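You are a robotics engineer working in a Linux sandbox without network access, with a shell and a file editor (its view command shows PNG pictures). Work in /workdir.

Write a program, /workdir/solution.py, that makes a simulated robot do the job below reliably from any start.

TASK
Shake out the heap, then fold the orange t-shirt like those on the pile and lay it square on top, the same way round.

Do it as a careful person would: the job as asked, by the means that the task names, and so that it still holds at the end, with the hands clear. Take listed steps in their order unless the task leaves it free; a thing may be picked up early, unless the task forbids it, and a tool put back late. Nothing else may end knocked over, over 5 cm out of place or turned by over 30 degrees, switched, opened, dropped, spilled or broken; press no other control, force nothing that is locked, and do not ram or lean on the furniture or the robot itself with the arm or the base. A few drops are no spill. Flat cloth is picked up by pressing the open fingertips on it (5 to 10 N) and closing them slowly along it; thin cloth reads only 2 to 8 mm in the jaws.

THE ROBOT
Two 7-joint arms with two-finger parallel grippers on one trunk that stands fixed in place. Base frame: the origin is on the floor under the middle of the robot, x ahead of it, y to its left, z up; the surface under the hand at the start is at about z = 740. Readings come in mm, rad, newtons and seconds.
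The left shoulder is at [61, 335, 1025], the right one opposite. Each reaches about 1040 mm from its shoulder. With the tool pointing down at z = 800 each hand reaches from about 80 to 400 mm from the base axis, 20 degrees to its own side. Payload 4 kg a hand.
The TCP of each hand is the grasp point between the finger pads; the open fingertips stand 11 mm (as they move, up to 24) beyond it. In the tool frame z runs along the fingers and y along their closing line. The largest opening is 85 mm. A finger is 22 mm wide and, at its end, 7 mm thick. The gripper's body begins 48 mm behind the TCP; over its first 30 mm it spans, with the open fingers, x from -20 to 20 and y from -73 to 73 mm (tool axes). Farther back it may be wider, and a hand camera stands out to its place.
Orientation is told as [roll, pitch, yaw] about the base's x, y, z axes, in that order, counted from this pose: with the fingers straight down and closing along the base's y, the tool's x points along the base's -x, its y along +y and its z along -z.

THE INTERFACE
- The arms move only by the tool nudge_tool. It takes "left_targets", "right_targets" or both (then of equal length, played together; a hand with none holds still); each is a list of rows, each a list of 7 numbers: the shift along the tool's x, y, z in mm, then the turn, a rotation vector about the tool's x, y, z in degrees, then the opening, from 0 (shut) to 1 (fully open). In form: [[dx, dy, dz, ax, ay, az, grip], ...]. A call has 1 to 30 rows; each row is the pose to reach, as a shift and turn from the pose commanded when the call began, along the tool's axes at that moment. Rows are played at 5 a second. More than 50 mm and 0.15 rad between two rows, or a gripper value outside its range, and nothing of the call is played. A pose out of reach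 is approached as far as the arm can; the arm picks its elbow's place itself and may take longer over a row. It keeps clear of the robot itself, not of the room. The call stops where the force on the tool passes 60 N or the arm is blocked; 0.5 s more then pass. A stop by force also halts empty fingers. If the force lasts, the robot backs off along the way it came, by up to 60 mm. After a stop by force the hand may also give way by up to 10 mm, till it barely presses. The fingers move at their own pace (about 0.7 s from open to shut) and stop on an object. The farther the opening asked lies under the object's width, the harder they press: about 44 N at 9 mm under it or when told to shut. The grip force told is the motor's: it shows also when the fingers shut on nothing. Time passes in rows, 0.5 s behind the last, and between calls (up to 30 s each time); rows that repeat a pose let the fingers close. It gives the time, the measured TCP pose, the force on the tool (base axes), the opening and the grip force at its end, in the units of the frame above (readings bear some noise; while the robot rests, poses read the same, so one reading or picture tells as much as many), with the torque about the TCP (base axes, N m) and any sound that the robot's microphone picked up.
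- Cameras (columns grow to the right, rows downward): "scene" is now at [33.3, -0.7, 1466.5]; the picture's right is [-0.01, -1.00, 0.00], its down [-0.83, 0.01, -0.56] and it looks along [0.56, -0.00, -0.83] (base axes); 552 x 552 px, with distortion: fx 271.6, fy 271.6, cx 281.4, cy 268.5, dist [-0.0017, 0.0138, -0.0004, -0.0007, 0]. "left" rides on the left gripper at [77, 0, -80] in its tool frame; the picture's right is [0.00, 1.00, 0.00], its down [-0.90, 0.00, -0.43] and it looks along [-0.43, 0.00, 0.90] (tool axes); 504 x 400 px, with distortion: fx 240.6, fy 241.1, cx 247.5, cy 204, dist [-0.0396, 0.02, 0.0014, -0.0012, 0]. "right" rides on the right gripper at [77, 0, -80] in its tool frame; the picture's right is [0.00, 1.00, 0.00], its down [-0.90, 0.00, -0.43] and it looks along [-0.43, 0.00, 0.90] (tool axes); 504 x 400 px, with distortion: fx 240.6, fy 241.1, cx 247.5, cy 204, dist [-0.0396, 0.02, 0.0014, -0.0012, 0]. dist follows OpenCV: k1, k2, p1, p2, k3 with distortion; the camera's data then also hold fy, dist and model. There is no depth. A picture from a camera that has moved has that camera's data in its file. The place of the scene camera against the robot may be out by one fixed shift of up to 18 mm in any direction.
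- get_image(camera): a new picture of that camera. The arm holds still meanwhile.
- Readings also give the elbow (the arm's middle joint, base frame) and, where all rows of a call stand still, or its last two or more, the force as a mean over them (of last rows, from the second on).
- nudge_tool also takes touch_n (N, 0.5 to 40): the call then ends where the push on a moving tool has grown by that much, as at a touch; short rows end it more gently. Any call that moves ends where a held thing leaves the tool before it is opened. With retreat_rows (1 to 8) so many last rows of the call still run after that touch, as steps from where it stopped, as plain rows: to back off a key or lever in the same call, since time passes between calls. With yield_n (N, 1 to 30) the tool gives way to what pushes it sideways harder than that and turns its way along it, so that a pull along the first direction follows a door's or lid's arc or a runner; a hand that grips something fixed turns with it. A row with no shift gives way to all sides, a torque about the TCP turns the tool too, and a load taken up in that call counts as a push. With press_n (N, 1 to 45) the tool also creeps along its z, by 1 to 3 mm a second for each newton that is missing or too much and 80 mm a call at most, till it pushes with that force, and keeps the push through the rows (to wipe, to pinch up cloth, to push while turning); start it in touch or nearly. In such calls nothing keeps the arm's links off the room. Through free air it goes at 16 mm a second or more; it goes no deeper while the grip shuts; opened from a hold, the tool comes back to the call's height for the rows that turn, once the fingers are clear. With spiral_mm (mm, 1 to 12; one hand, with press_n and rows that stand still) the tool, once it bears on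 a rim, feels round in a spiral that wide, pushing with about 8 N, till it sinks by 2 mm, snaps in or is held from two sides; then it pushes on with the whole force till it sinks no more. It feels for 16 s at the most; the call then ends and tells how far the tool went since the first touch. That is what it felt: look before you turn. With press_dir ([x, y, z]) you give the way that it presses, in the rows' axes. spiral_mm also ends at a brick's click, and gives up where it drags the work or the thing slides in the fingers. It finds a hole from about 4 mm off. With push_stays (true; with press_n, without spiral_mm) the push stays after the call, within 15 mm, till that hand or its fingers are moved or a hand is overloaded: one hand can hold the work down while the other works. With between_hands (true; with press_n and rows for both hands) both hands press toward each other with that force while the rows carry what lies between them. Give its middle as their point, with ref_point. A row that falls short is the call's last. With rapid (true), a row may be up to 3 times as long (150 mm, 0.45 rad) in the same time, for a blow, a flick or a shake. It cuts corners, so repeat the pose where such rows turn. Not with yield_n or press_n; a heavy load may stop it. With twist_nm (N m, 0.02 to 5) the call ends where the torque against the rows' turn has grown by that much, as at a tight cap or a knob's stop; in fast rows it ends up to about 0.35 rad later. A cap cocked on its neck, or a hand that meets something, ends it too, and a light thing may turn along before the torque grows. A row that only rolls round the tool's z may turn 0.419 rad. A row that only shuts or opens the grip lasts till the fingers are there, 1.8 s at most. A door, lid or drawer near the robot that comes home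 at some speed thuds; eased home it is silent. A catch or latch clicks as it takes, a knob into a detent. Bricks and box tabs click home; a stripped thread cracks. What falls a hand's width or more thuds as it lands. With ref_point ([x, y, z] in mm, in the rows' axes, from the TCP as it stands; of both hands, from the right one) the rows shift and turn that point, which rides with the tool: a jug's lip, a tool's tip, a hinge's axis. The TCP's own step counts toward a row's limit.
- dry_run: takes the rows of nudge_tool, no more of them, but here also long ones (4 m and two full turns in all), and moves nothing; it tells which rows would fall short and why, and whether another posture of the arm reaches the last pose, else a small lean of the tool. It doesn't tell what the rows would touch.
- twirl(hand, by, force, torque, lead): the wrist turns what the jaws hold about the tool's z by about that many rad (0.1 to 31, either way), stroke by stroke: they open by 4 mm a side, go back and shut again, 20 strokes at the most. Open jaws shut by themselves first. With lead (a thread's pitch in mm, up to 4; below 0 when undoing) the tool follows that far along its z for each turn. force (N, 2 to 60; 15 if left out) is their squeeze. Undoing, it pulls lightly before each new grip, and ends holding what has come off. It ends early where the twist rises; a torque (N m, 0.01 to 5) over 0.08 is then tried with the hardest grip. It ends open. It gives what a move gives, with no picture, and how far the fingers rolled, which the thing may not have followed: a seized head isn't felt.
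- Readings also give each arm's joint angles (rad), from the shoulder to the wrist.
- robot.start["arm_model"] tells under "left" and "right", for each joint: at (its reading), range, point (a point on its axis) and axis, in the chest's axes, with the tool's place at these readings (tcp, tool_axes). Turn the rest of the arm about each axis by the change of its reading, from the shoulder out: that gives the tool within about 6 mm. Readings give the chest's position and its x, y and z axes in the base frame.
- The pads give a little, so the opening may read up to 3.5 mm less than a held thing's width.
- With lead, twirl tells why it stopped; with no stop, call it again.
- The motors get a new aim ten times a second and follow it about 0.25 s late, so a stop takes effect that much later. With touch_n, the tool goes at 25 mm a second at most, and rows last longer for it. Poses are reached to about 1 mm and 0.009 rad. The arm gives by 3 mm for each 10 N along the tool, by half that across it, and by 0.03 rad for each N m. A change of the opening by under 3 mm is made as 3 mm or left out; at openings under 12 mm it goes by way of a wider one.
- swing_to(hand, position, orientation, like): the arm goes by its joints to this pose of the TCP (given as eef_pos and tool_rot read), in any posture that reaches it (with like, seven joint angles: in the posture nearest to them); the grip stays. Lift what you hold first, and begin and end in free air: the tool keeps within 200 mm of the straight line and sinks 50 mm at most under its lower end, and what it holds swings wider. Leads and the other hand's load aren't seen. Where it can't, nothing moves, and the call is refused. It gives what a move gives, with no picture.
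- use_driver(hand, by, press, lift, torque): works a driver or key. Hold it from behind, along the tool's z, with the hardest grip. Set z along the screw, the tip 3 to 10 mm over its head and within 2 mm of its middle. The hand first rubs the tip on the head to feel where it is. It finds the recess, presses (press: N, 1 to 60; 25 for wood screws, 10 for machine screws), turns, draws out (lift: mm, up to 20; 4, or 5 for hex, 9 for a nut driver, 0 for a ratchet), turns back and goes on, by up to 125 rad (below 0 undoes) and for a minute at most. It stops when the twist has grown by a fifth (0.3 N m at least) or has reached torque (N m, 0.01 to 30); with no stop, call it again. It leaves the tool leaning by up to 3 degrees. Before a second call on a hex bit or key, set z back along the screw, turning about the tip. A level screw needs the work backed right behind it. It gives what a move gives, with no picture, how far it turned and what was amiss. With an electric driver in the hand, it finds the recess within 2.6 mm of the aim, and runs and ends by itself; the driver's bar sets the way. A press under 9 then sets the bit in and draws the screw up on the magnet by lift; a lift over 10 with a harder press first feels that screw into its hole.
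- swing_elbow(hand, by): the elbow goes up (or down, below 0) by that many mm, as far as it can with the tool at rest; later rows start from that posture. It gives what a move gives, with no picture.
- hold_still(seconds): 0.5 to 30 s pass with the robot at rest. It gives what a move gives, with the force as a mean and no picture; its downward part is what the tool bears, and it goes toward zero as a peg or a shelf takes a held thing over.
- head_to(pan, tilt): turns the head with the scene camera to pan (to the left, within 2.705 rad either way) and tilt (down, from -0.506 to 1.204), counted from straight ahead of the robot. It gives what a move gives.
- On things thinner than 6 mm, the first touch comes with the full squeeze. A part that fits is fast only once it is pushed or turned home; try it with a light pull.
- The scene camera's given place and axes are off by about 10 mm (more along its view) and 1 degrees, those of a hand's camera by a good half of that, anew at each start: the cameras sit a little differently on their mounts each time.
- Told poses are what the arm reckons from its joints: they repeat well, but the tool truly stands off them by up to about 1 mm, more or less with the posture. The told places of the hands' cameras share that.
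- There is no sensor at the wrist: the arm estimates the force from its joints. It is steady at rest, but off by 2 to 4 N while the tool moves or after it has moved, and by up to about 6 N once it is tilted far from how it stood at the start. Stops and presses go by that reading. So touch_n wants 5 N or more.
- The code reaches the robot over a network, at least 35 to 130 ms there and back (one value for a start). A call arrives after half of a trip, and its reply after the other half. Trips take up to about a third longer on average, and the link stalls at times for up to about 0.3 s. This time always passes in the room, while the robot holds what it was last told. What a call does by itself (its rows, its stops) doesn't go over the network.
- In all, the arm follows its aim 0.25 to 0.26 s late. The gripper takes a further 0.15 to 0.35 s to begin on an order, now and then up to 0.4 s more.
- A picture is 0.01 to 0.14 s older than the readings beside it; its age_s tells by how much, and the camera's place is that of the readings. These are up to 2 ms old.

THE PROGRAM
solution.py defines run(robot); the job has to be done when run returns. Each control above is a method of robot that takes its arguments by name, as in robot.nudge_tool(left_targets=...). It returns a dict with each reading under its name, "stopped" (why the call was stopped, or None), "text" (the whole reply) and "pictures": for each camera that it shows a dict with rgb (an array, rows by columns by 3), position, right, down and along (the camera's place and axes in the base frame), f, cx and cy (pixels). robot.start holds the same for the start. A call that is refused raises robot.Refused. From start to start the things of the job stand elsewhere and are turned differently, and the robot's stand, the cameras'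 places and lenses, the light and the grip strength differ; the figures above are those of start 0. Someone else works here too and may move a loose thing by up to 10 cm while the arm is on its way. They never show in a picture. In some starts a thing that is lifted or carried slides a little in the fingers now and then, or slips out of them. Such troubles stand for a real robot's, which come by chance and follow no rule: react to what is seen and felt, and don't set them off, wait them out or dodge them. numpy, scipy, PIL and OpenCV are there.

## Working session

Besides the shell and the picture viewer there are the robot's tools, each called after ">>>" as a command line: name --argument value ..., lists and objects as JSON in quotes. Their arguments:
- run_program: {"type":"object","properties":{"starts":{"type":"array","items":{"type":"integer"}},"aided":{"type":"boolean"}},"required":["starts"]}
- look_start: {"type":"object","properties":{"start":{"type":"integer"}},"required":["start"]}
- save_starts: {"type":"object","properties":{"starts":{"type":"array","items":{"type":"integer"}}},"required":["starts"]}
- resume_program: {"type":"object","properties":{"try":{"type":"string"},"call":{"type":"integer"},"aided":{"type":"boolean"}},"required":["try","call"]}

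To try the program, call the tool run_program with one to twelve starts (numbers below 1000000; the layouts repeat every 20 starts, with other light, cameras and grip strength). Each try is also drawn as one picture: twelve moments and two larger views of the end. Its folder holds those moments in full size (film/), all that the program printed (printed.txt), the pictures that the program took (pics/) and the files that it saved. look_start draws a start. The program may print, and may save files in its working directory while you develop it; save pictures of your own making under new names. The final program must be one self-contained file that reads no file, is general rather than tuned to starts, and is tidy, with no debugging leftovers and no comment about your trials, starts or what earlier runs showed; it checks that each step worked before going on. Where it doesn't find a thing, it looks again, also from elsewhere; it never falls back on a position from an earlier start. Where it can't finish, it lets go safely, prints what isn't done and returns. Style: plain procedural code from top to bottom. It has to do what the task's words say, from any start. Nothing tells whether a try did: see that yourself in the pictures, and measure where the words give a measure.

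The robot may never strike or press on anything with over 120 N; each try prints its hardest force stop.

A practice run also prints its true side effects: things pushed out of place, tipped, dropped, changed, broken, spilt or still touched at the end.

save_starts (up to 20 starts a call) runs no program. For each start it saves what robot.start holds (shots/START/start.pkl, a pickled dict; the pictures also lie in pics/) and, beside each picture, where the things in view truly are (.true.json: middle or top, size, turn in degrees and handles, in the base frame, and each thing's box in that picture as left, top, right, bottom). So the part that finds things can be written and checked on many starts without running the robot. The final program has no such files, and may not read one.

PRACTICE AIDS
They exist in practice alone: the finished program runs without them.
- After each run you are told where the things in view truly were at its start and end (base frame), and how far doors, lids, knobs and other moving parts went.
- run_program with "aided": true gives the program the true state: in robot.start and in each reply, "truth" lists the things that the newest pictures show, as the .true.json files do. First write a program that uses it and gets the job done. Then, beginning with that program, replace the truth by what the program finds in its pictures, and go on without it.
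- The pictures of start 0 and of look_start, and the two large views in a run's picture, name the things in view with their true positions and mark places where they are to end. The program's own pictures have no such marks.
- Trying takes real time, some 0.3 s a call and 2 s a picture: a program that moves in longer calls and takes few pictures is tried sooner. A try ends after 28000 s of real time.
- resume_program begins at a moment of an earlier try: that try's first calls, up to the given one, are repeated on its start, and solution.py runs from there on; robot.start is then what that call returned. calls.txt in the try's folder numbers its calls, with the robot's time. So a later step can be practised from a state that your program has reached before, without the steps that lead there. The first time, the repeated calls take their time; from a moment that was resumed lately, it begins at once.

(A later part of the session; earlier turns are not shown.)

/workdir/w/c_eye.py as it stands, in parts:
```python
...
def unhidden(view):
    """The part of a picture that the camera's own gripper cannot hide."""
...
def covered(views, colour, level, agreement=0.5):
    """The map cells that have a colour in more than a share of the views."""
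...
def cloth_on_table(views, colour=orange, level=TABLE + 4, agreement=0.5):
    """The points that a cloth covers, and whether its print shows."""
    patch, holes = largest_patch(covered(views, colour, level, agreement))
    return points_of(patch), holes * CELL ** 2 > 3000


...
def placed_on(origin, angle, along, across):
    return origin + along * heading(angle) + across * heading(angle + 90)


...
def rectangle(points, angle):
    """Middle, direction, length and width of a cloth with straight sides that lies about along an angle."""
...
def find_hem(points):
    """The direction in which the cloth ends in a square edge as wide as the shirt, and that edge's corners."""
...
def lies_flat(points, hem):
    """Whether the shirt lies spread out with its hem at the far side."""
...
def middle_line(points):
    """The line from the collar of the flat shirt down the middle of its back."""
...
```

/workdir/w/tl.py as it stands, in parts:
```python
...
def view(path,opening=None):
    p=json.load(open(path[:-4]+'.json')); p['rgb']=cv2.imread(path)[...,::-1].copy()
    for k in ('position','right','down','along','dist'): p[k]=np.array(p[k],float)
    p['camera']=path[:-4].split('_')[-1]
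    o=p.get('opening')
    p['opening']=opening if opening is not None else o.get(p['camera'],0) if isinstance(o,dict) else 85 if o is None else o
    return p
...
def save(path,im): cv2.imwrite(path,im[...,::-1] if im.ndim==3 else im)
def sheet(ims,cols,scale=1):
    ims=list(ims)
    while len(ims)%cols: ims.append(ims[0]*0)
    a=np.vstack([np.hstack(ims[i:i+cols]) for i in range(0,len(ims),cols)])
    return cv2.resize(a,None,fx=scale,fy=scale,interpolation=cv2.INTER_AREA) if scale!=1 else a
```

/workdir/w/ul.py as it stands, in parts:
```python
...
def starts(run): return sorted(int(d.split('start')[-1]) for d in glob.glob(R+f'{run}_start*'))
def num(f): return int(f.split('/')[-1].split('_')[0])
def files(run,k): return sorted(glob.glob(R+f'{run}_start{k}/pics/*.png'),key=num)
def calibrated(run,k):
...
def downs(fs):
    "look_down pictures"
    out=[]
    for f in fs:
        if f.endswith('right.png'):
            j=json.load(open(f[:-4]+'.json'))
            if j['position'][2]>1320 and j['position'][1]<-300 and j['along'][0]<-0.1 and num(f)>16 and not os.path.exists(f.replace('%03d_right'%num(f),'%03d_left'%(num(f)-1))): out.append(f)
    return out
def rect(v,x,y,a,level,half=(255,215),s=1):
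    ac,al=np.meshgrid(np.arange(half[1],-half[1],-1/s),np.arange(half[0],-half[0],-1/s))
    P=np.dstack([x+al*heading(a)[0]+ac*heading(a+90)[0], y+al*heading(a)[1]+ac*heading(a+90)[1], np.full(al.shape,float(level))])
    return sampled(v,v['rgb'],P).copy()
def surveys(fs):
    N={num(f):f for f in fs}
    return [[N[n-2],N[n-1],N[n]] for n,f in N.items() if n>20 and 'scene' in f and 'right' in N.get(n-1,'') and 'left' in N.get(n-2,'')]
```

View /workdir/w/tmp/o1.png

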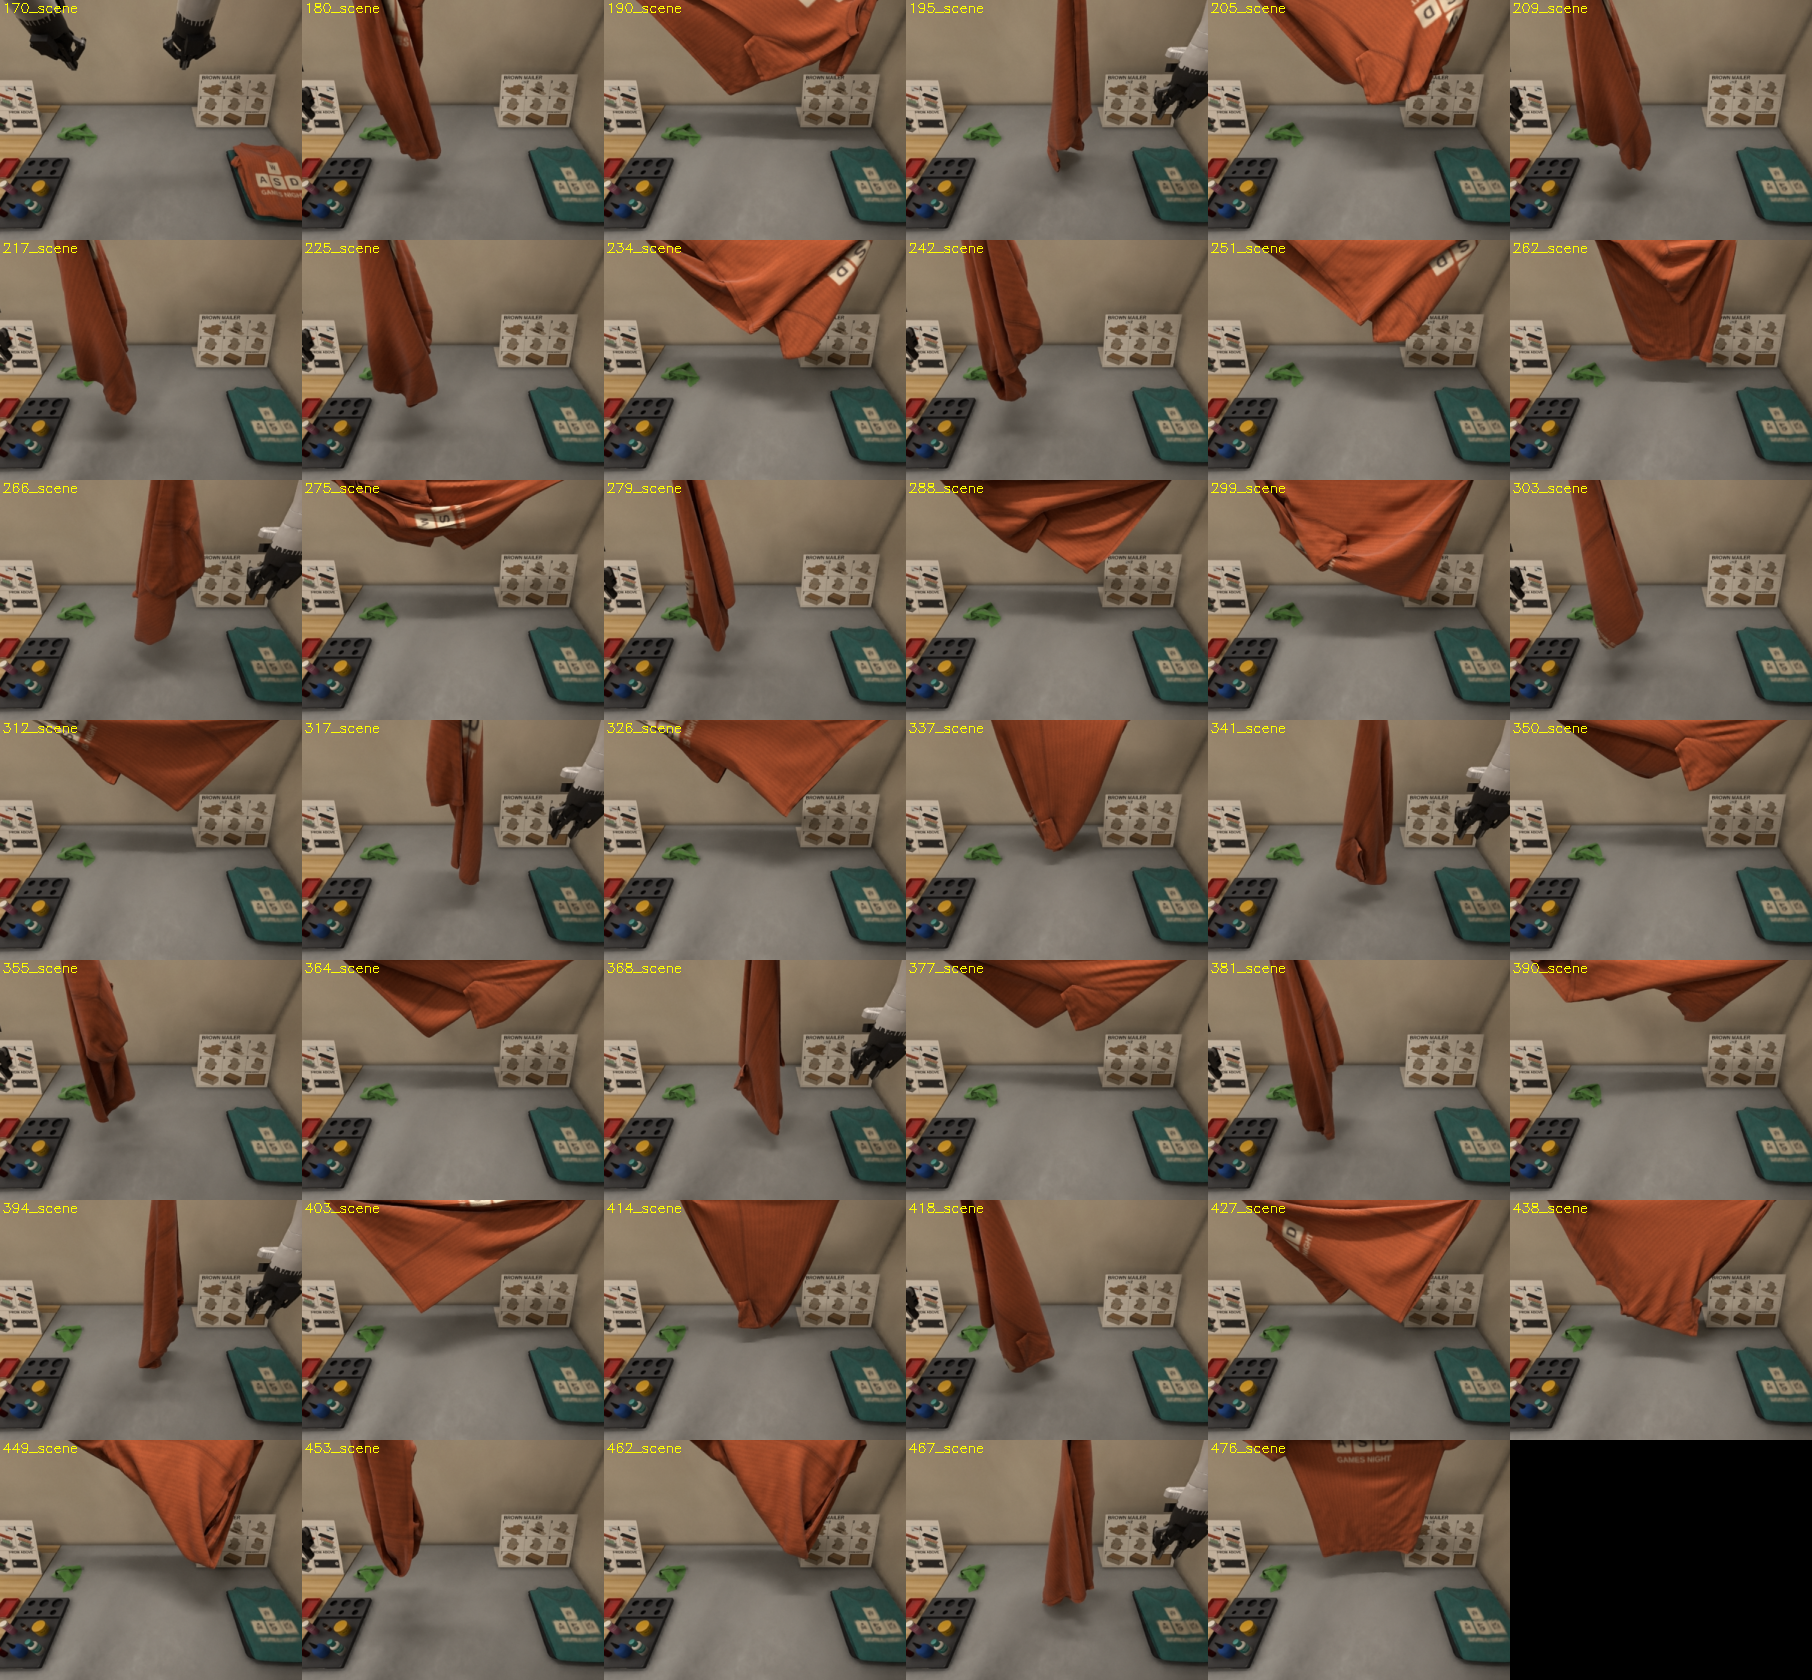

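View /workdir/w/tmp/o.png

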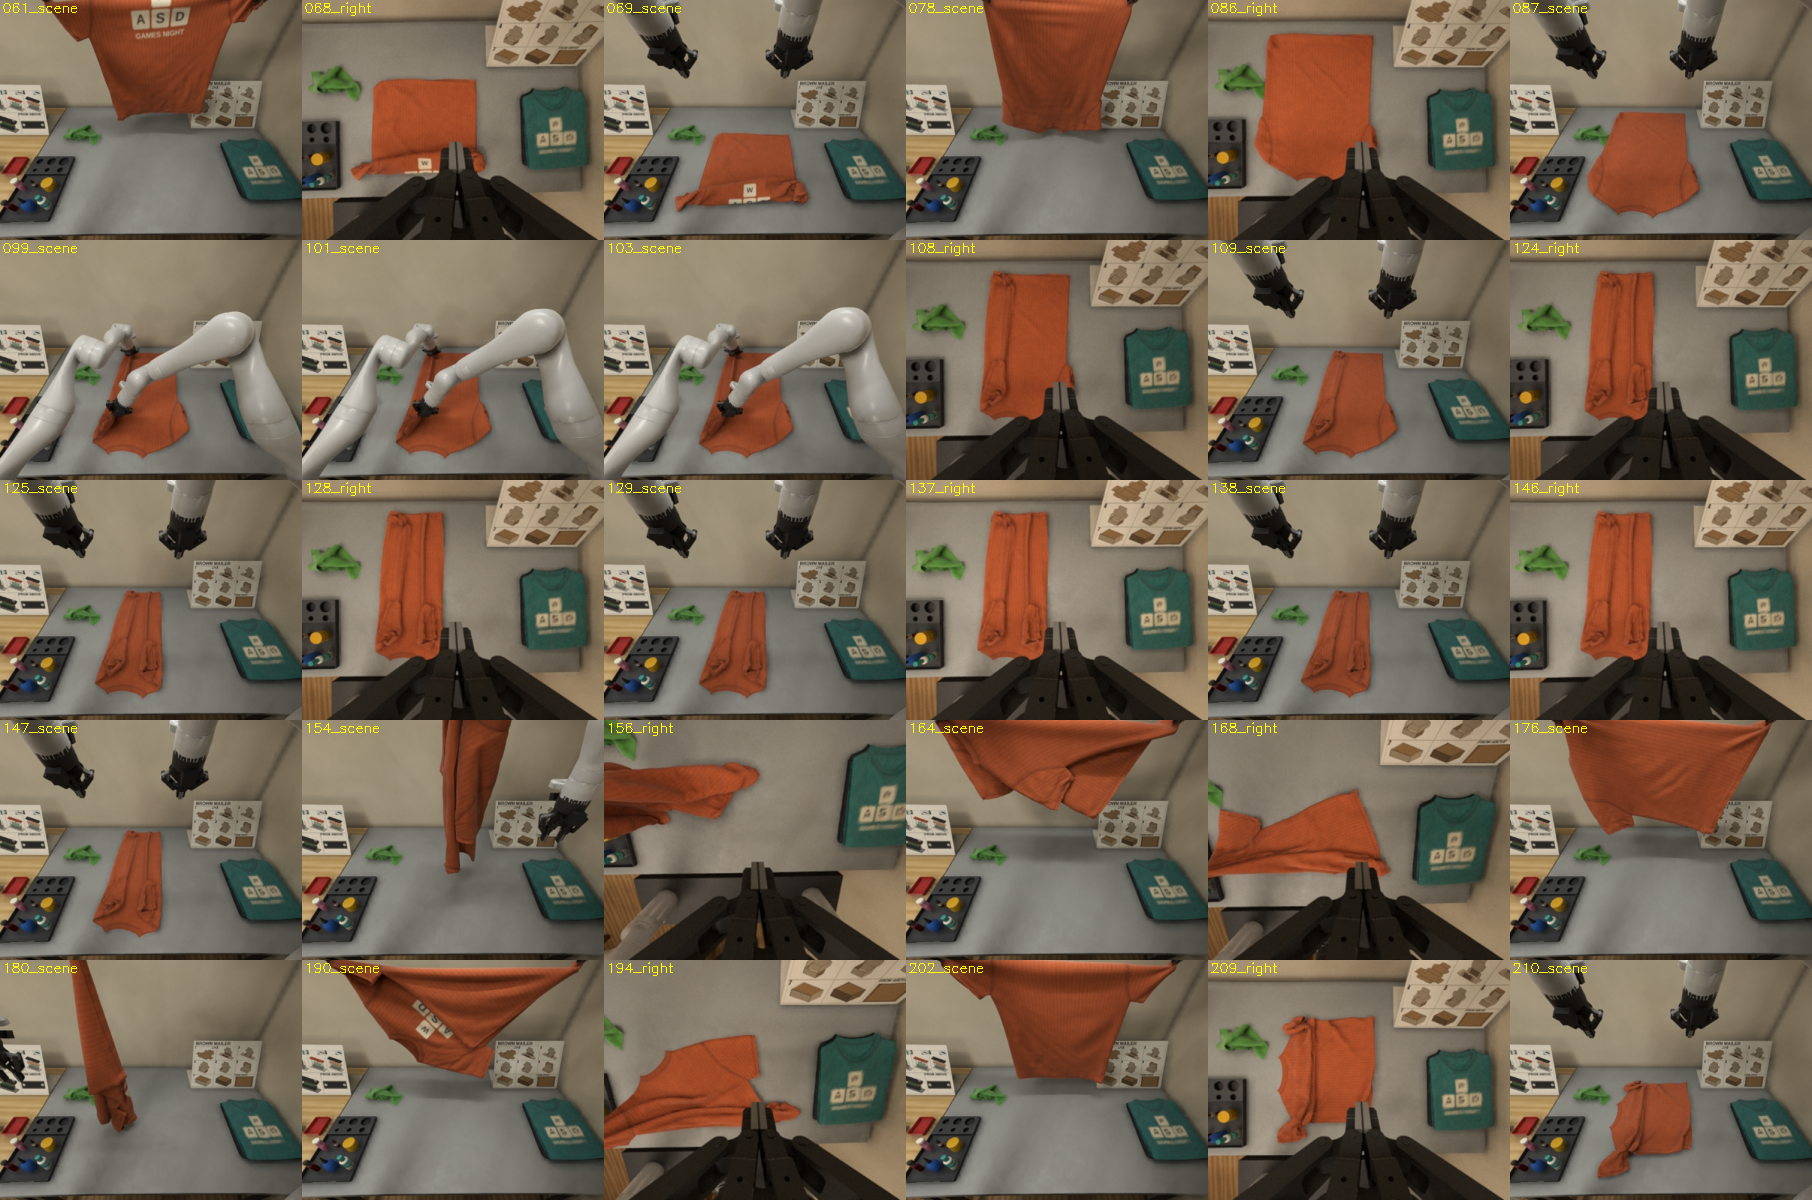

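```bash
cd /workdir/w; python3 - <<'E'
from ul import *
fs=[f for f in files('015',85) if 377<=num(f)<=397]
print([f.split('/')[-1] for f in fs])
ims=[]
for f in fs:
    im=cv2.imread(f)[...,::-1]
    if 'scene' in f: im=im[60:460,24:528]
    im=im.copy(); cv2.putText(im,f.split('/')[-1][:-4],(2,14),0,0.5,(255,255,0),1); ims.append(im)
save('tmp/o.png',sheet(ims,3))
E
sed -n 348,372p ../runs/015_start85/calls.txt | tr '\n' ';'; echo; cat old/014/*.py > /tmp/a.txt 2>/dev/null; ls old/014; for f in a_head d_open e_fold; do diff old/014/$f.py $f.py | grep '^[<>]' | cut -c1-190; done
```

```text
['377_scene.png', '381_scene.png', '383_left.png', '390_scene.png', '394_scene.png', '396_right.png']
348 737.1 s nudge_tool;349 740.4 s nudge_tool;350 740.5 s get_image;351 742.5 s nudge_tool;352 745.8 s nudge_tool;353 751.5 s nudge_tool;354 751.6 s get_image;355 754.4 s nudge_tool;356 754.4 s get_image;357 756.5 s nudge_tool;358 760.0 s nudge_tool;359 762.9 s nudge_tool;360 766.6 s nudge_tool;361 767.4 s nudge_tool;362 770.8 s nudge_tool;363 770.8 s get_image;364 772.4 s nudge_tool;365 775.1 s nudge_tool;366 780.4 s nudge_tool;367 780.4 s get_image;368 782.8 s nudge_tool;369 782.9 s get_image;370 785.0 s nudge_tool;371 788.3 s nudge_tool;372 791.7 s nudge_tool;
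a_head.py
b_arm.py
c_eye.py
cam.py
d_open.py
dev.py
e1.py
e2.py
e3.py
e4.py
e5.py
e_fold.py
ed.py
fake.py
keys.py
kin.py
lib0.py
lib1.py
lib2.py
pl.py
seq.py
sheet.py
t1.py
t2.py
t3.py
t4.py
tl.py
v1.py
< SHIRT_WIDTH, SHIRT_LENGTH = 470.0, 630.0
> SHIRT_WIDTH, SHIRT_LENGTH, COLLAR_WIDTH = 470.0, 630.0, 145.0  # the length runs from hem to shoulder
< WIDER, TAPER = 14, 2.0  # the folded strip's width over the pile's at the collar, and how its sides converge
< CREASE_IN = 58  # how far from its sides the packet's crease is pinched
< CREASE_LEAN, LAY_LEAN = {LEFT: -52, RIGHT: -18}, {LEFT: -58, RIGHT: -8}  # towards y, so that both arms reach the pile
> WIDER, LONGER = 18, 6  # the packet's size over the pile's, at its collar and down its middle
> TAPER = 2.0  # how each folded side converges towards the hem
> CREASE_IN = 54  # how far from the packet's sides its crease is pinched
> CREASE_LEAN, LAY_LEAN = {LEFT: -52, RIGHT: -18}, {LEFT: -58, RIGHT: -8}  # along y, so that both arms reach the pile
> 
>     y = state["lane"] + aside
<                  pose_at(hand, [480, state["lane"] + aside + SIDE[hand] * 150, 1280], 0, 0, (25, 0))] for hand in HANDS}, 600, rest=1)
>                  pose_at(hand, [480, y + SIDE[hand] * 150, 1280], 0, 0, (25, 0))] for hand in HANDS}, 600, rest=1)
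<     move({hand: [shifted(hand, np.multiply(stroke, share)) for share in (1, 1, 0, 0, 1, 1, 0)] for hand in hands}, 720, rest=4)
>     strokes = np.outer((1, 1, 0, 0, 1, 1, 0), stroke)
>     move({hand: [shifted(hand, by) for by in strokes] for hand in hands}, 720, rest=4)
<     move(joined(abreast([[400, middle, TABLE + depth - 270]], apart), abreast([[310, middle, TABLE + 80]], min(apart, 520))), 300)
>     move(joined(abreast([[400, middle, TABLE + depth - 270]], apart),
>                 abreast([[310, middle, TABLE + 80]], min(apart, 520))), 300)
<     move(joined(abreast([[620, y + 60, TABLE + depth + 70]], apart, 45), abreast([[x, y, TABLE + depth + 50]], apart, 90)), 400, rest=2)
<     move(joined(abreast([[x, y + 260, TABLE + depth - 220]], min(apart, 600), 90), abreast([[x - 20, y + 330, TABLE + 90]], 460, 90)), 300)
>     move(joined(abreast([[620, y + 60, TABLE + depth + 70]], apart, 45),
>                 abreast([[x, y, TABLE + depth + 50]], apart, 90)), 400, rest=2)
>     move(joined(abreast([[x, y + 260, TABLE + depth - 220]], min(apart, 600), 90),
>                 abreast([[x - 20, y + 330, TABLE + 90]], 460, 90)), 300)
<                 abreast([[875, y, TABLE + 12]], apart - SLACK)), 240)
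>                 abreast([[875, y, TABLE + 12]], apart - 32)), 240)
<     pointed = depth > 410 and np.ptp(bottom) < 360
>     pointed = depth > 340 and np.ptp(bottom) < 360
>     diagonal = pointed and span() > 640 and np.ptp(body) <= 560
<     elif pointed and np.ptp(body) > 560:
<         take_apex(RIGHT if y > 0 else LEFT, depth, y)
<     elif pointed and span() > 640 and max(hollow.values()) > 45:
>     elif diagonal and max(hollow.values()) > 18:  # the apex is a sleeve and the hollow its armpit
>     elif diagonal or (pointed and np.ptp(body) > 560):  # the apex is a corner of the hem
>         take_apex(RIGHT if y > 0 else LEFT, depth, y)
<                 hem_tries = hem_tries + 1 if hem and not printed and hem_tries < 4 else 0
<                 take_hem(hem) if hem_tries else take_heap(views)
>                 hem_tries = hem_tries + 1 if hem and hem_tries < 4 else 0
>                 if hem_tries:
>                     take_hem(hem)
>                 else:
>                     take_heap(views)
<     return [tips_at(hand, start + (end - start) * (1 - np.cos(np.pi * share)) / 2 + [0, 0, height * np.sin(np.pi * share)],
<                     now[5] + (yaw - now[5]) * share, lean=now[3:5] + (lean - now[3:5]) * share) for share in (0.2, 0.4, 0.6, 0.8, 1)]
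>     way = []
>     for share in (0.2, 0.4, 0.6, 0.8, 1):
>         point = start + (end - start) * (1 - np.cos(np.pi * share)) / 2 + [0, 0, height * np.sin(np.pi * share)]
>         way.append(tips_at(hand, point, now[5] + (yaw - now[5]) * share, lean=now[3:5] + (lean - now[3:5]) * share))
>     return way
<     hip = along[abs(across - 50) < 15].max() - 38
>     hip = edge_at(along, across, 50, 15) - 38
<         return placed_on(origin, angle, place, side * (across[abs(along - place) < 8].max() - inset - deeper))
>         return placed_on(origin, angle, place, side * (edge_at(across, along, place, 8) - inset - deeper))
<     overhang = across[along < 330].max() - beyond(points, *line, SIDE[hand])[:2].mean()
>     overhang = edge_at(across, along, 0, 330) - beyond(points, *line, SIDE[hand])[:2].mean()
<         hem = along[abs(across - side * (width / 2 - 55)) < 15].max() - 26
<         edge = (side * across[abs(along - hem) < 8]).max() - 14 - deeper
>         hem = edge_at(along, across, side * (width / 2 - 55), 15) - 26
>         edge = edge_at(side * across, along, hem, 8) - 14 - deeper
<         return [tips_at(hand, [*placed_on(crease, angle, forward * (reach - 16), aside + SIDE[hand]), TABLE + up * (reach - 16)],
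>         radius = reach - 16
>         return [tips_at(hand, [*placed_on(crease, angle, forward * radius, aside + SIDE[hand]), TABLE + up * radius],
<         return tips_at(hand, tips(hand) - [*(BACK * drop * ahead), drop], lean=(0, -8 * SIDE[hand]))
>         return tips_at(hand, tips(hand) - [*(0.4 * drop * ahead), drop], lean=(0, -8 * SIDE[hand]))
<         spot = placed_on(middle, angle, along[abs(across - y) < 12].max() - 10 - deeper, y)
>         spot = placed_on(middle, angle, edge_at(along, across, y, 12) - 10 - deeper, y)
<         stops = [(length / 2, 12, drop + 45), (length / 2 - 20, 12, drop - 15), (55 - reach, 4, 65), (7 - reach, 2, 32), (-5 - reach, 2, 22)]
>         stops = [(length / 2, 12, drop + 45), (length / 2 - 20, 12, drop - 15),
>                  (55 - reach, 4, 65), (7 - reach, 2, 32), (-5 - reach, 2, 22)]
<     move({hand: [shifted(hand, [*back, 2]), shifted(hand, [*back, 45]), shifted(hand, (70, 0, 110))] for hand in HANDS}, 150)
>     move({hand: [shifted(hand, by) for by in ([*back, 2], [*back, 45], [70, 0, 110])] for hand in HANDS}, 150)
>         "its collar is crumpled": collar_width(points, middle, angle) < 0.85 * COLLAR_WIDTH,
<         play({hand: [tips_at(hand, [520, state["lane"] + SIDE[hand] * 120, height]) for height in (max(tips(hand)[2], 1150), TABLE + 100)]
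<               for hand in state["held"]}, 250)
>         play({hand: [tips_at(hand, [520, state["lane"] + SIDE[hand] * 120, height])
>                      for height in (max(tips(hand)[2], 1150), TABLE + 100)] for hand in state["held"]}, 250)
```

View /workdir/w/tmp/o.png

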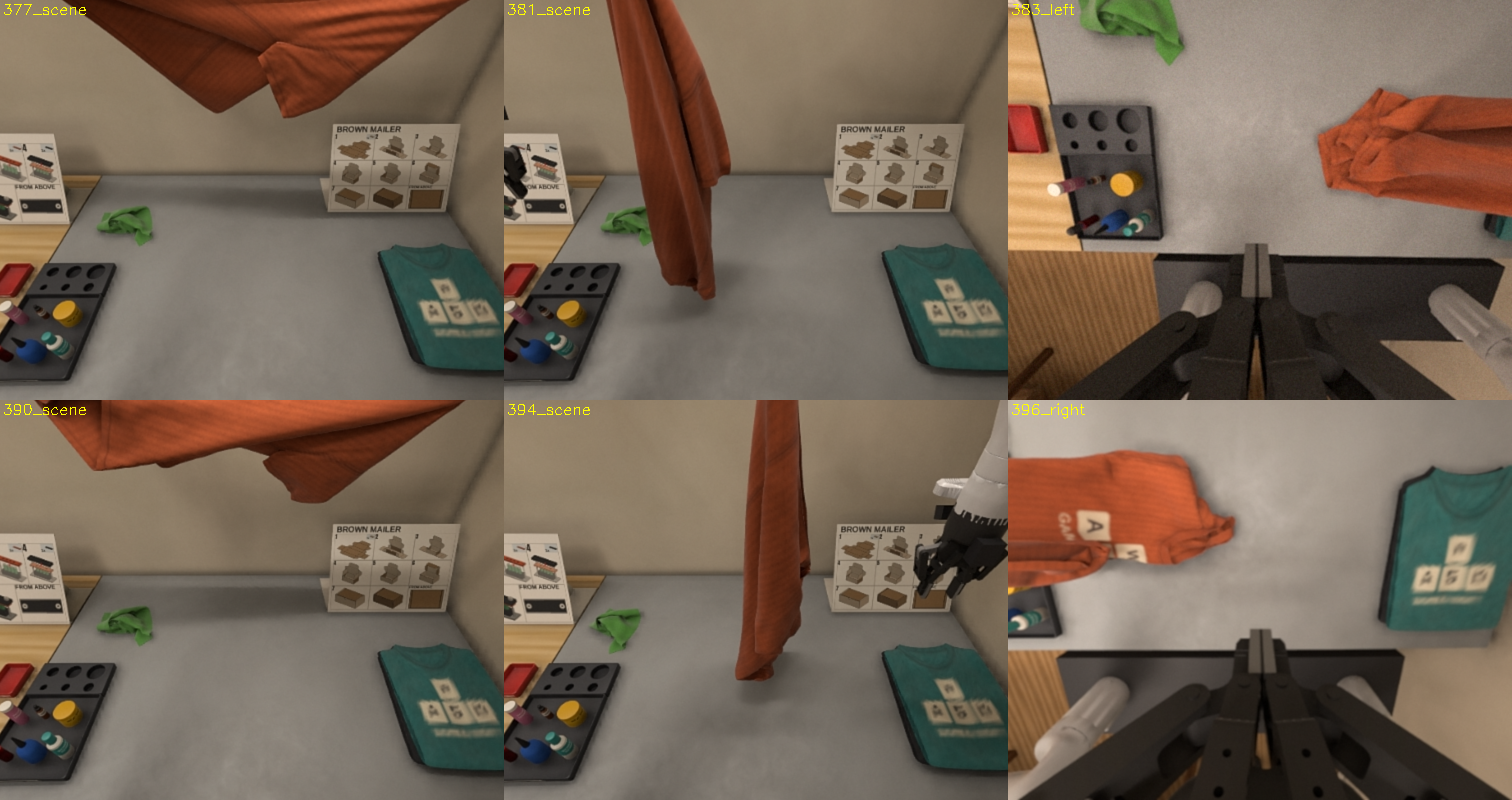

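```bash
cd /workdir/w; cat > tmp/u4.py <<'E'
import sys; sys.path.insert(0,'/workdir/w')
from ul import *
run=sys.argv[1]; ims=[]
for k in [int(k) for k in sys.argv[2:]] or starts(run):
    fs=calibrated(run,k); D=downs(fs); S=surveys(fs)
    for f in D[1:]:
        v=view(f,0)
        if covered([v],teal,779).sum()*4<60000: continue
        Sb=[s for s in S if num(s[2])<num(f)]
        if not Sb: continue
        col=[]
        for s,half in ((Sb[-2],(200,180)),(Sb[-1],(200,180))):
            vs=[view(x,0) for x in s]; pts=cloth_on_table(vs,level=748,agreement=0.9)[0]; m,a,l,w=rectangle(pts,0)
            m=placed_on(m,a,-l/2+180,0)
            im=rect(vs[0],*m,a,755,half,0.75); im2=rect(vs[2],*m,a,755,half,0.75)
            ok=rect(dict(vs[0],rgb=np.dstack([unhidden(vs[0])*255]*3)),*m,a,755,half,0.75)>200
            im=np.where(ok,im,im2); cv2.putText(im,f'{k} {num(f)} {l:.0f}x{w:.0f}',(3,14),0,0.45,(255,255,0),1); col.append(im)
        ims.append(np.vstack(col))
save('tmp/o1.png',sheet(ims,7))
E
python3 tmp/u4.py 015 80 81 82 83 84 85 87 88 89 90 91
```

```text
(no output)
```

View /workdir/w/tmp/o1.png

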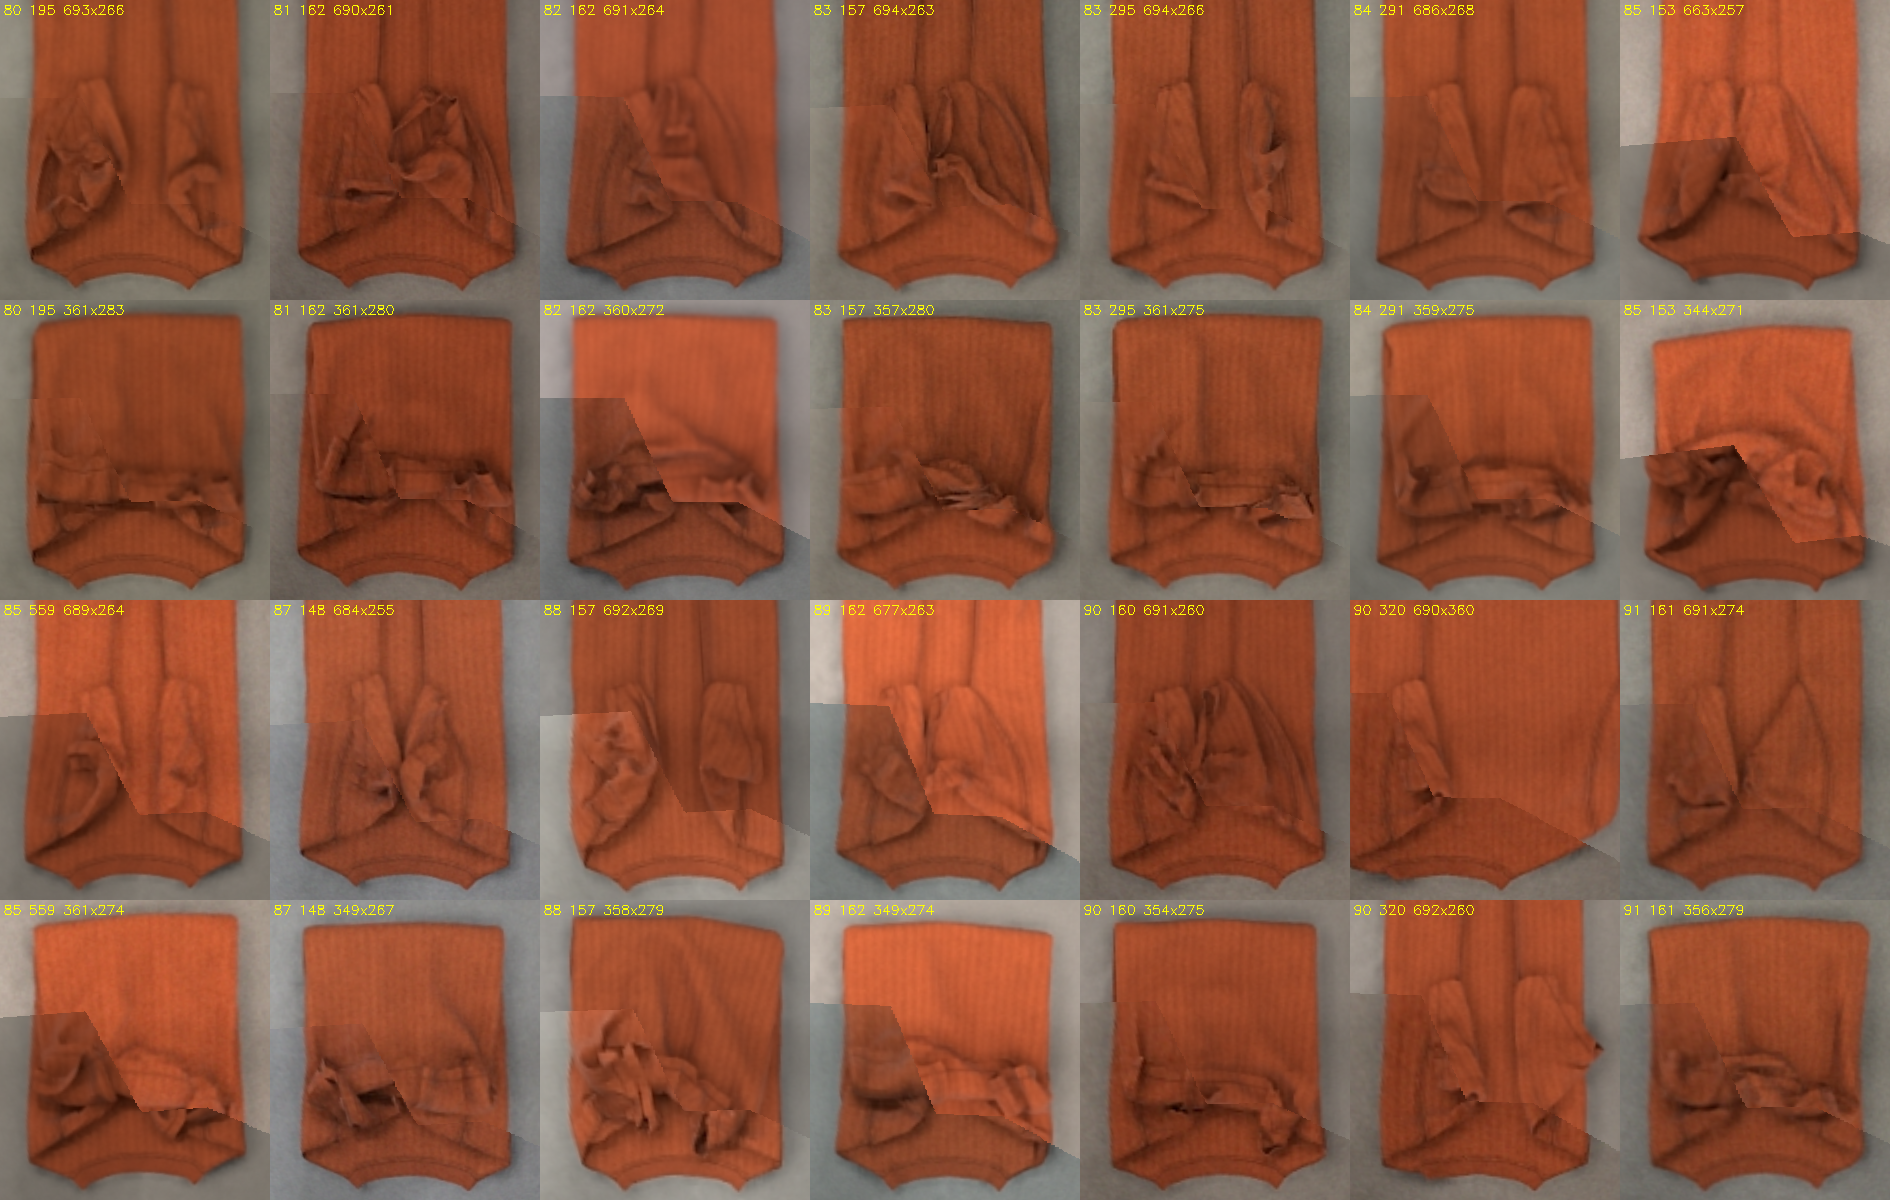

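```bash
cd /workdir/w; cat > tmp/u5.py <<'E'
import sys; sys.path.insert(0,'/workdir/w')
from ul import *
run=sys.argv[1]; ims=[]
for k in [int(k) for k in sys.argv[2:]] or starts(run):
    fs=calibrated(run,k); S=surveys(fs); N={num(f):f for f in fs}
    for i,s in enumerate(S):
        vs=[view(x,0) for x in s]
        try: pts,pr=cloth_on_table(vs)
        except Exception: continue
        hem=find_hem(pts)
        if not(hem and not pr and lies_flat(pts,hem)): continue
        pts=cloth_on_table(vs,level=748,agreement=0.9)[0]; m,a=middle_line(pts); m=placed_on(m,a,170,0)
        half=(190,310); sc=0.75
        col=[]
        for s2 in (s,S[i+2]):
            vs=[view(x,0) for x in s2]
            im=rect(vs[2],*m,a,750,half,sc)
            for v in vs[:2]:
                ok=rect(dict(v,rgb=np.dstack([unhidden(v)*255]*3)),*m,a,750,half,sc)>250
                im=np.where(ok,rect(v,*m,a,750,half,sc),im)
            im=np.uint8(np.clip(im*(185/np.median(im[100:200,200:260,0])),0,255))
            n=sum(1 for q in N if num(S[i+1][2])<q<num(S[i+2][0]))
            cv2.putText(im,f'{k} {num(s2[2])} n{n}',(3,14),0,0.45,(255,255,0),1); col.append(im)
        ims.append(np.vstack([col[0],col[1][:,:]]))
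save('tmp/o1.png',sheet(ims,4,0.85))
E
python3 tmp/u5.py 015 80 81 82 83 84 85 87 88 89 90 91
```

```text
(no output)
```

View /workdir/w/tmp/o1.png

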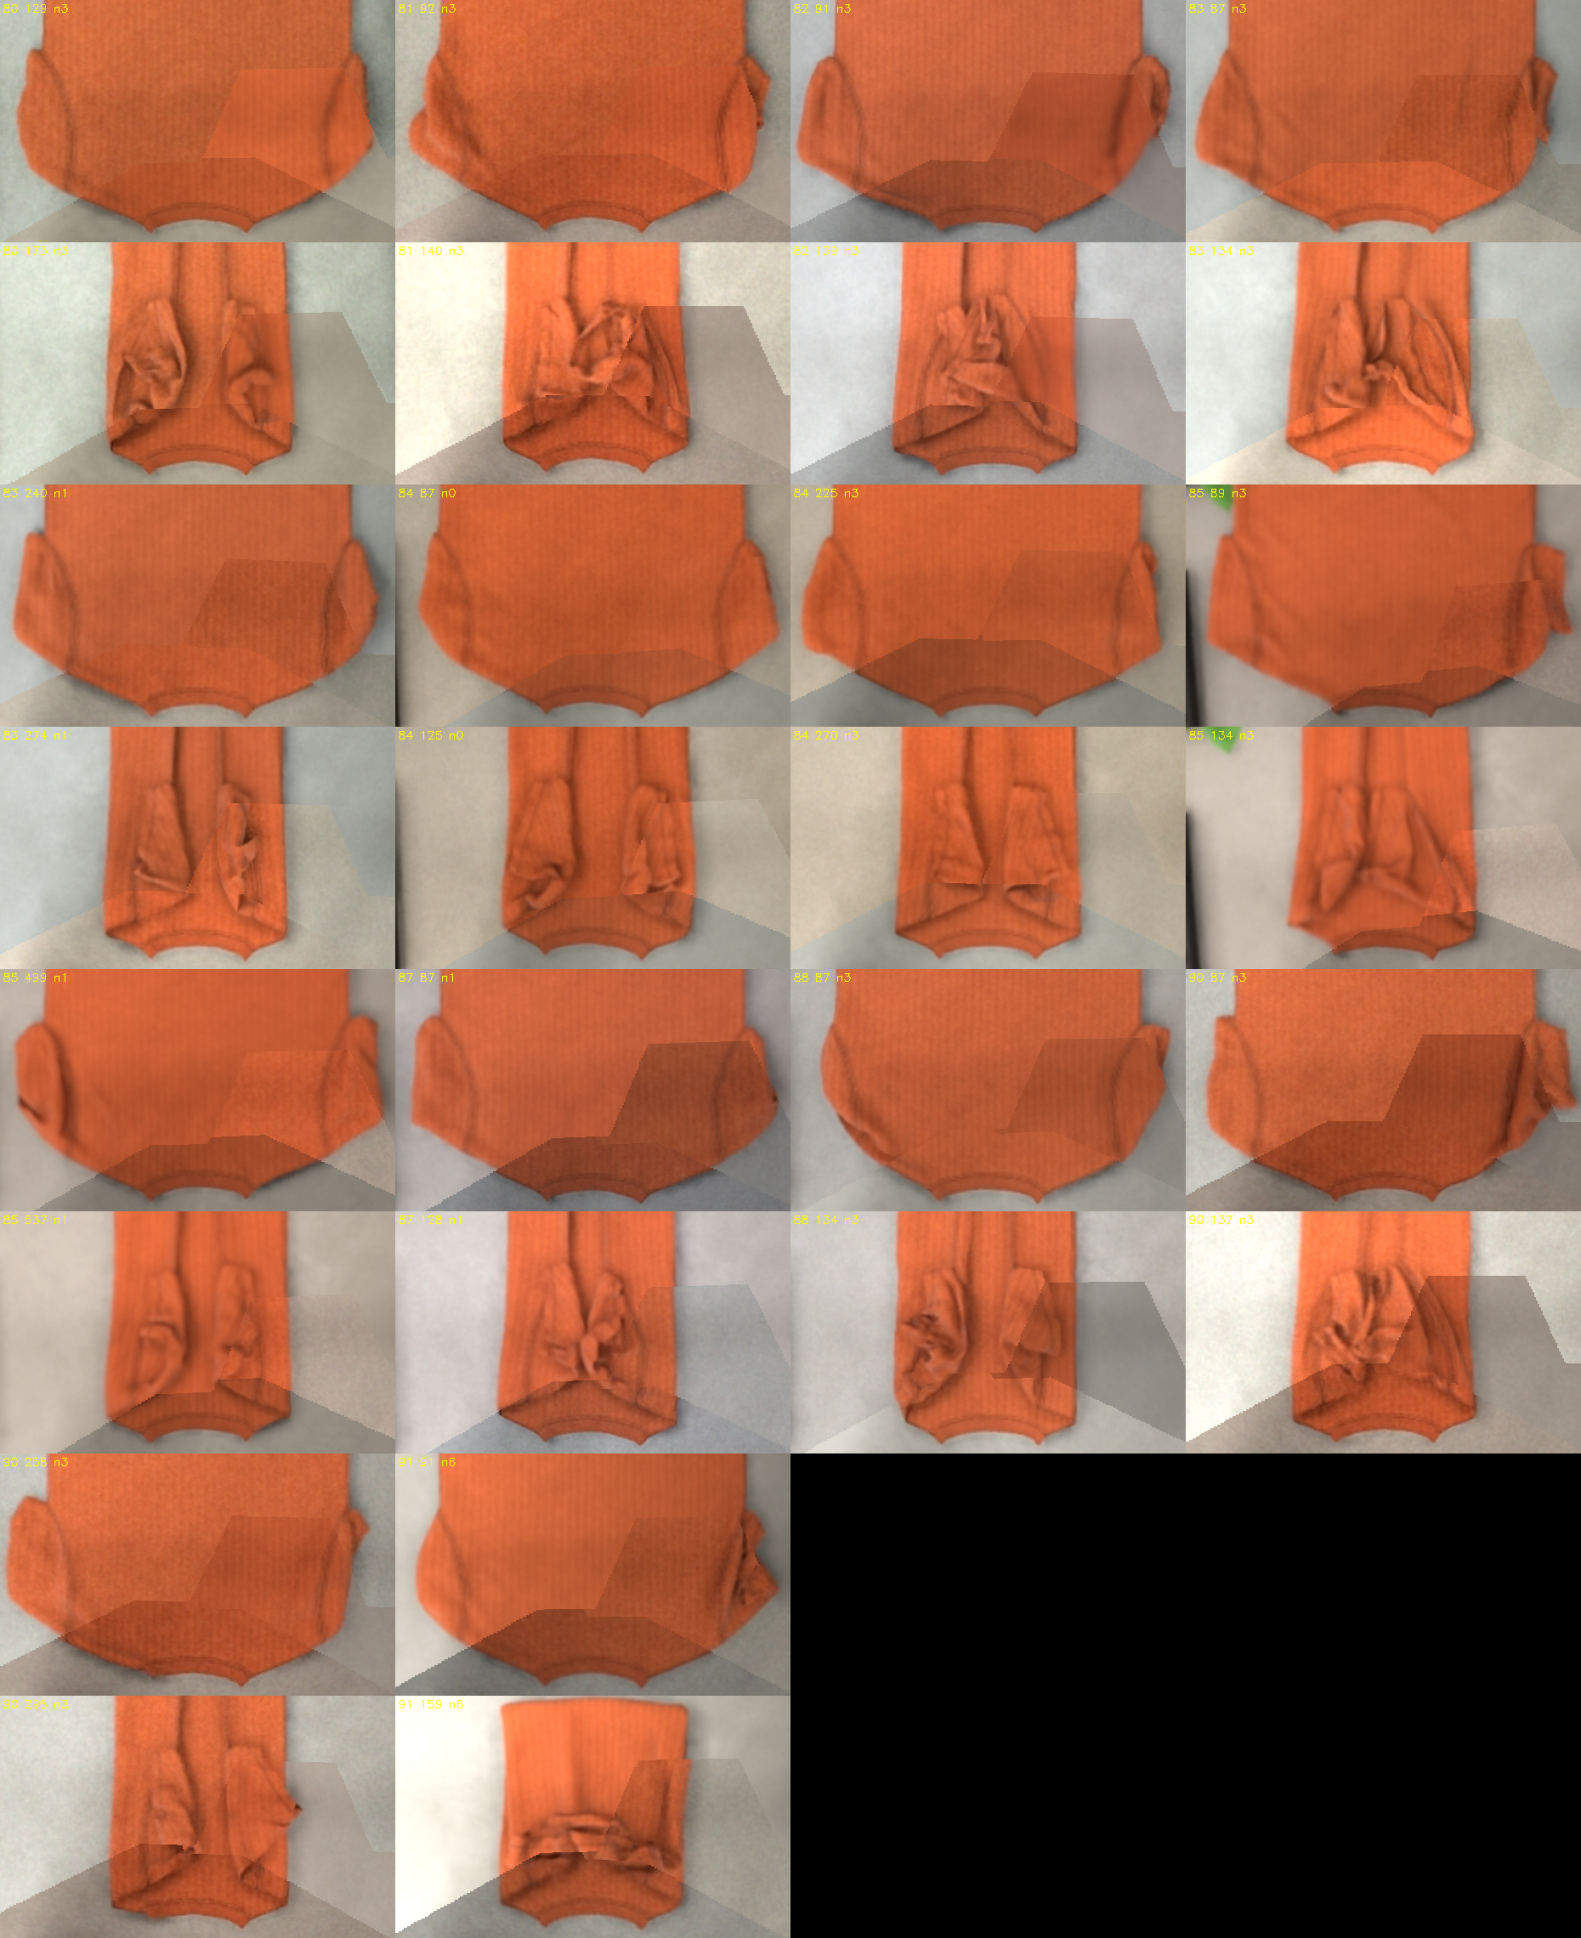

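```bash
cd /workdir/w; python3 tmp/u5.py 014 63 64 65 66 67 68 70 72 73 74 76; cp tmp/o1.png tmp/o.png;  python3 tmp/u5.py 013 40 41 42 45 49 51 55 57 59; python3 tmp/u3.py 014 63 64 65 66 67 68 70 72 73 74 76 > /tmp/x.txt; cp tmp/o1.png tmp/o2.png; cat /tmp/x.txt;  python3 tmp/u5.py 013 40 41 42 45 49 51 55 57 59; cat ../runs/014_start*/printed.txt | grep variant | tr '\n' ';'
```

```text
63 180 pile 349 269 over [ 9.  2. -3. -2.] excess [11. -5.] ang -0.3 collar off 0 w 147 poke 2 4 []
64 171 pile 348 267 over [  4. -10.   3.  14.] excess [-7. 17.] ang -2.8 collar off -10 w 139 poke 2 6 ['it is not the size of the pile']
65 171 pile 350 272 over [ 4.  6.  3. -4.] excess [10. -1.] ang -0.3 collar off 2 w 133 poke 8 3 []
66 169 pile 351 271 over [ 7.  6. -2. 13.] excess [13. 11.] ang -1.5 collar off -10 w 119 poke 5 11 ['its collar is crumpled']
67 161 pile 353 273 over [ 8. -1. -7. -1.] excess [ 6. -8.] ang -1.9 collar off -2 w 87 poke 6 3 ['its collar is crumpled', 'it is not the size of the pile']
68 168 pile 351 271 over [ 8. -2. -1.  7.] excess [6. 6.] ang -1.0 collar off -4 w 112 poke 3 10 ['its collar is crumpled']
70 171 pile 344 266 over [ 5. -4. -4. 15.] excess [ 1. 12.] ang -2.0 collar off -4 w 144 poke 5 9 []
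72 176 pile 353 270 over [ 4.  4. -2.  1.] excess [ 7. -1.] ang -0.0 collar off 2 w 147 poke 3 6 []
73 169 pile 355 273 over [11. -0. 10.  3.] excess [11. 13.] ang 1.0 collar off 4 w 147 poke 8 5 []
74 165 pile 346 265 over [ 9. -4.  2.  3.] excess [5. 5.] ang 0.2 collar off 0 w 126 poke 5 2 []
76 169 pile 353 272 over [10. -0.  2.  9.] excess [ 9. 12.] ang 1.3 collar off 10 w 144 poke 4 9 []
variant 3 58 20 0.65 10;variant 4 58 20 0.35 0;variant 5 68 32 0.65 10;variant 6 68 20 0.35 0;variant 7 68 20 0.5 2;variant 8 68 32 0.35 0;variant 10 58 32 0.5 2;variant 12 58 32 0.65 10;variant 13 58 20 0.5 2;variant 14 68 20 0.65 10;variant 16 58 32 0.35 0;variant 18 68 32 0.5 2;
```

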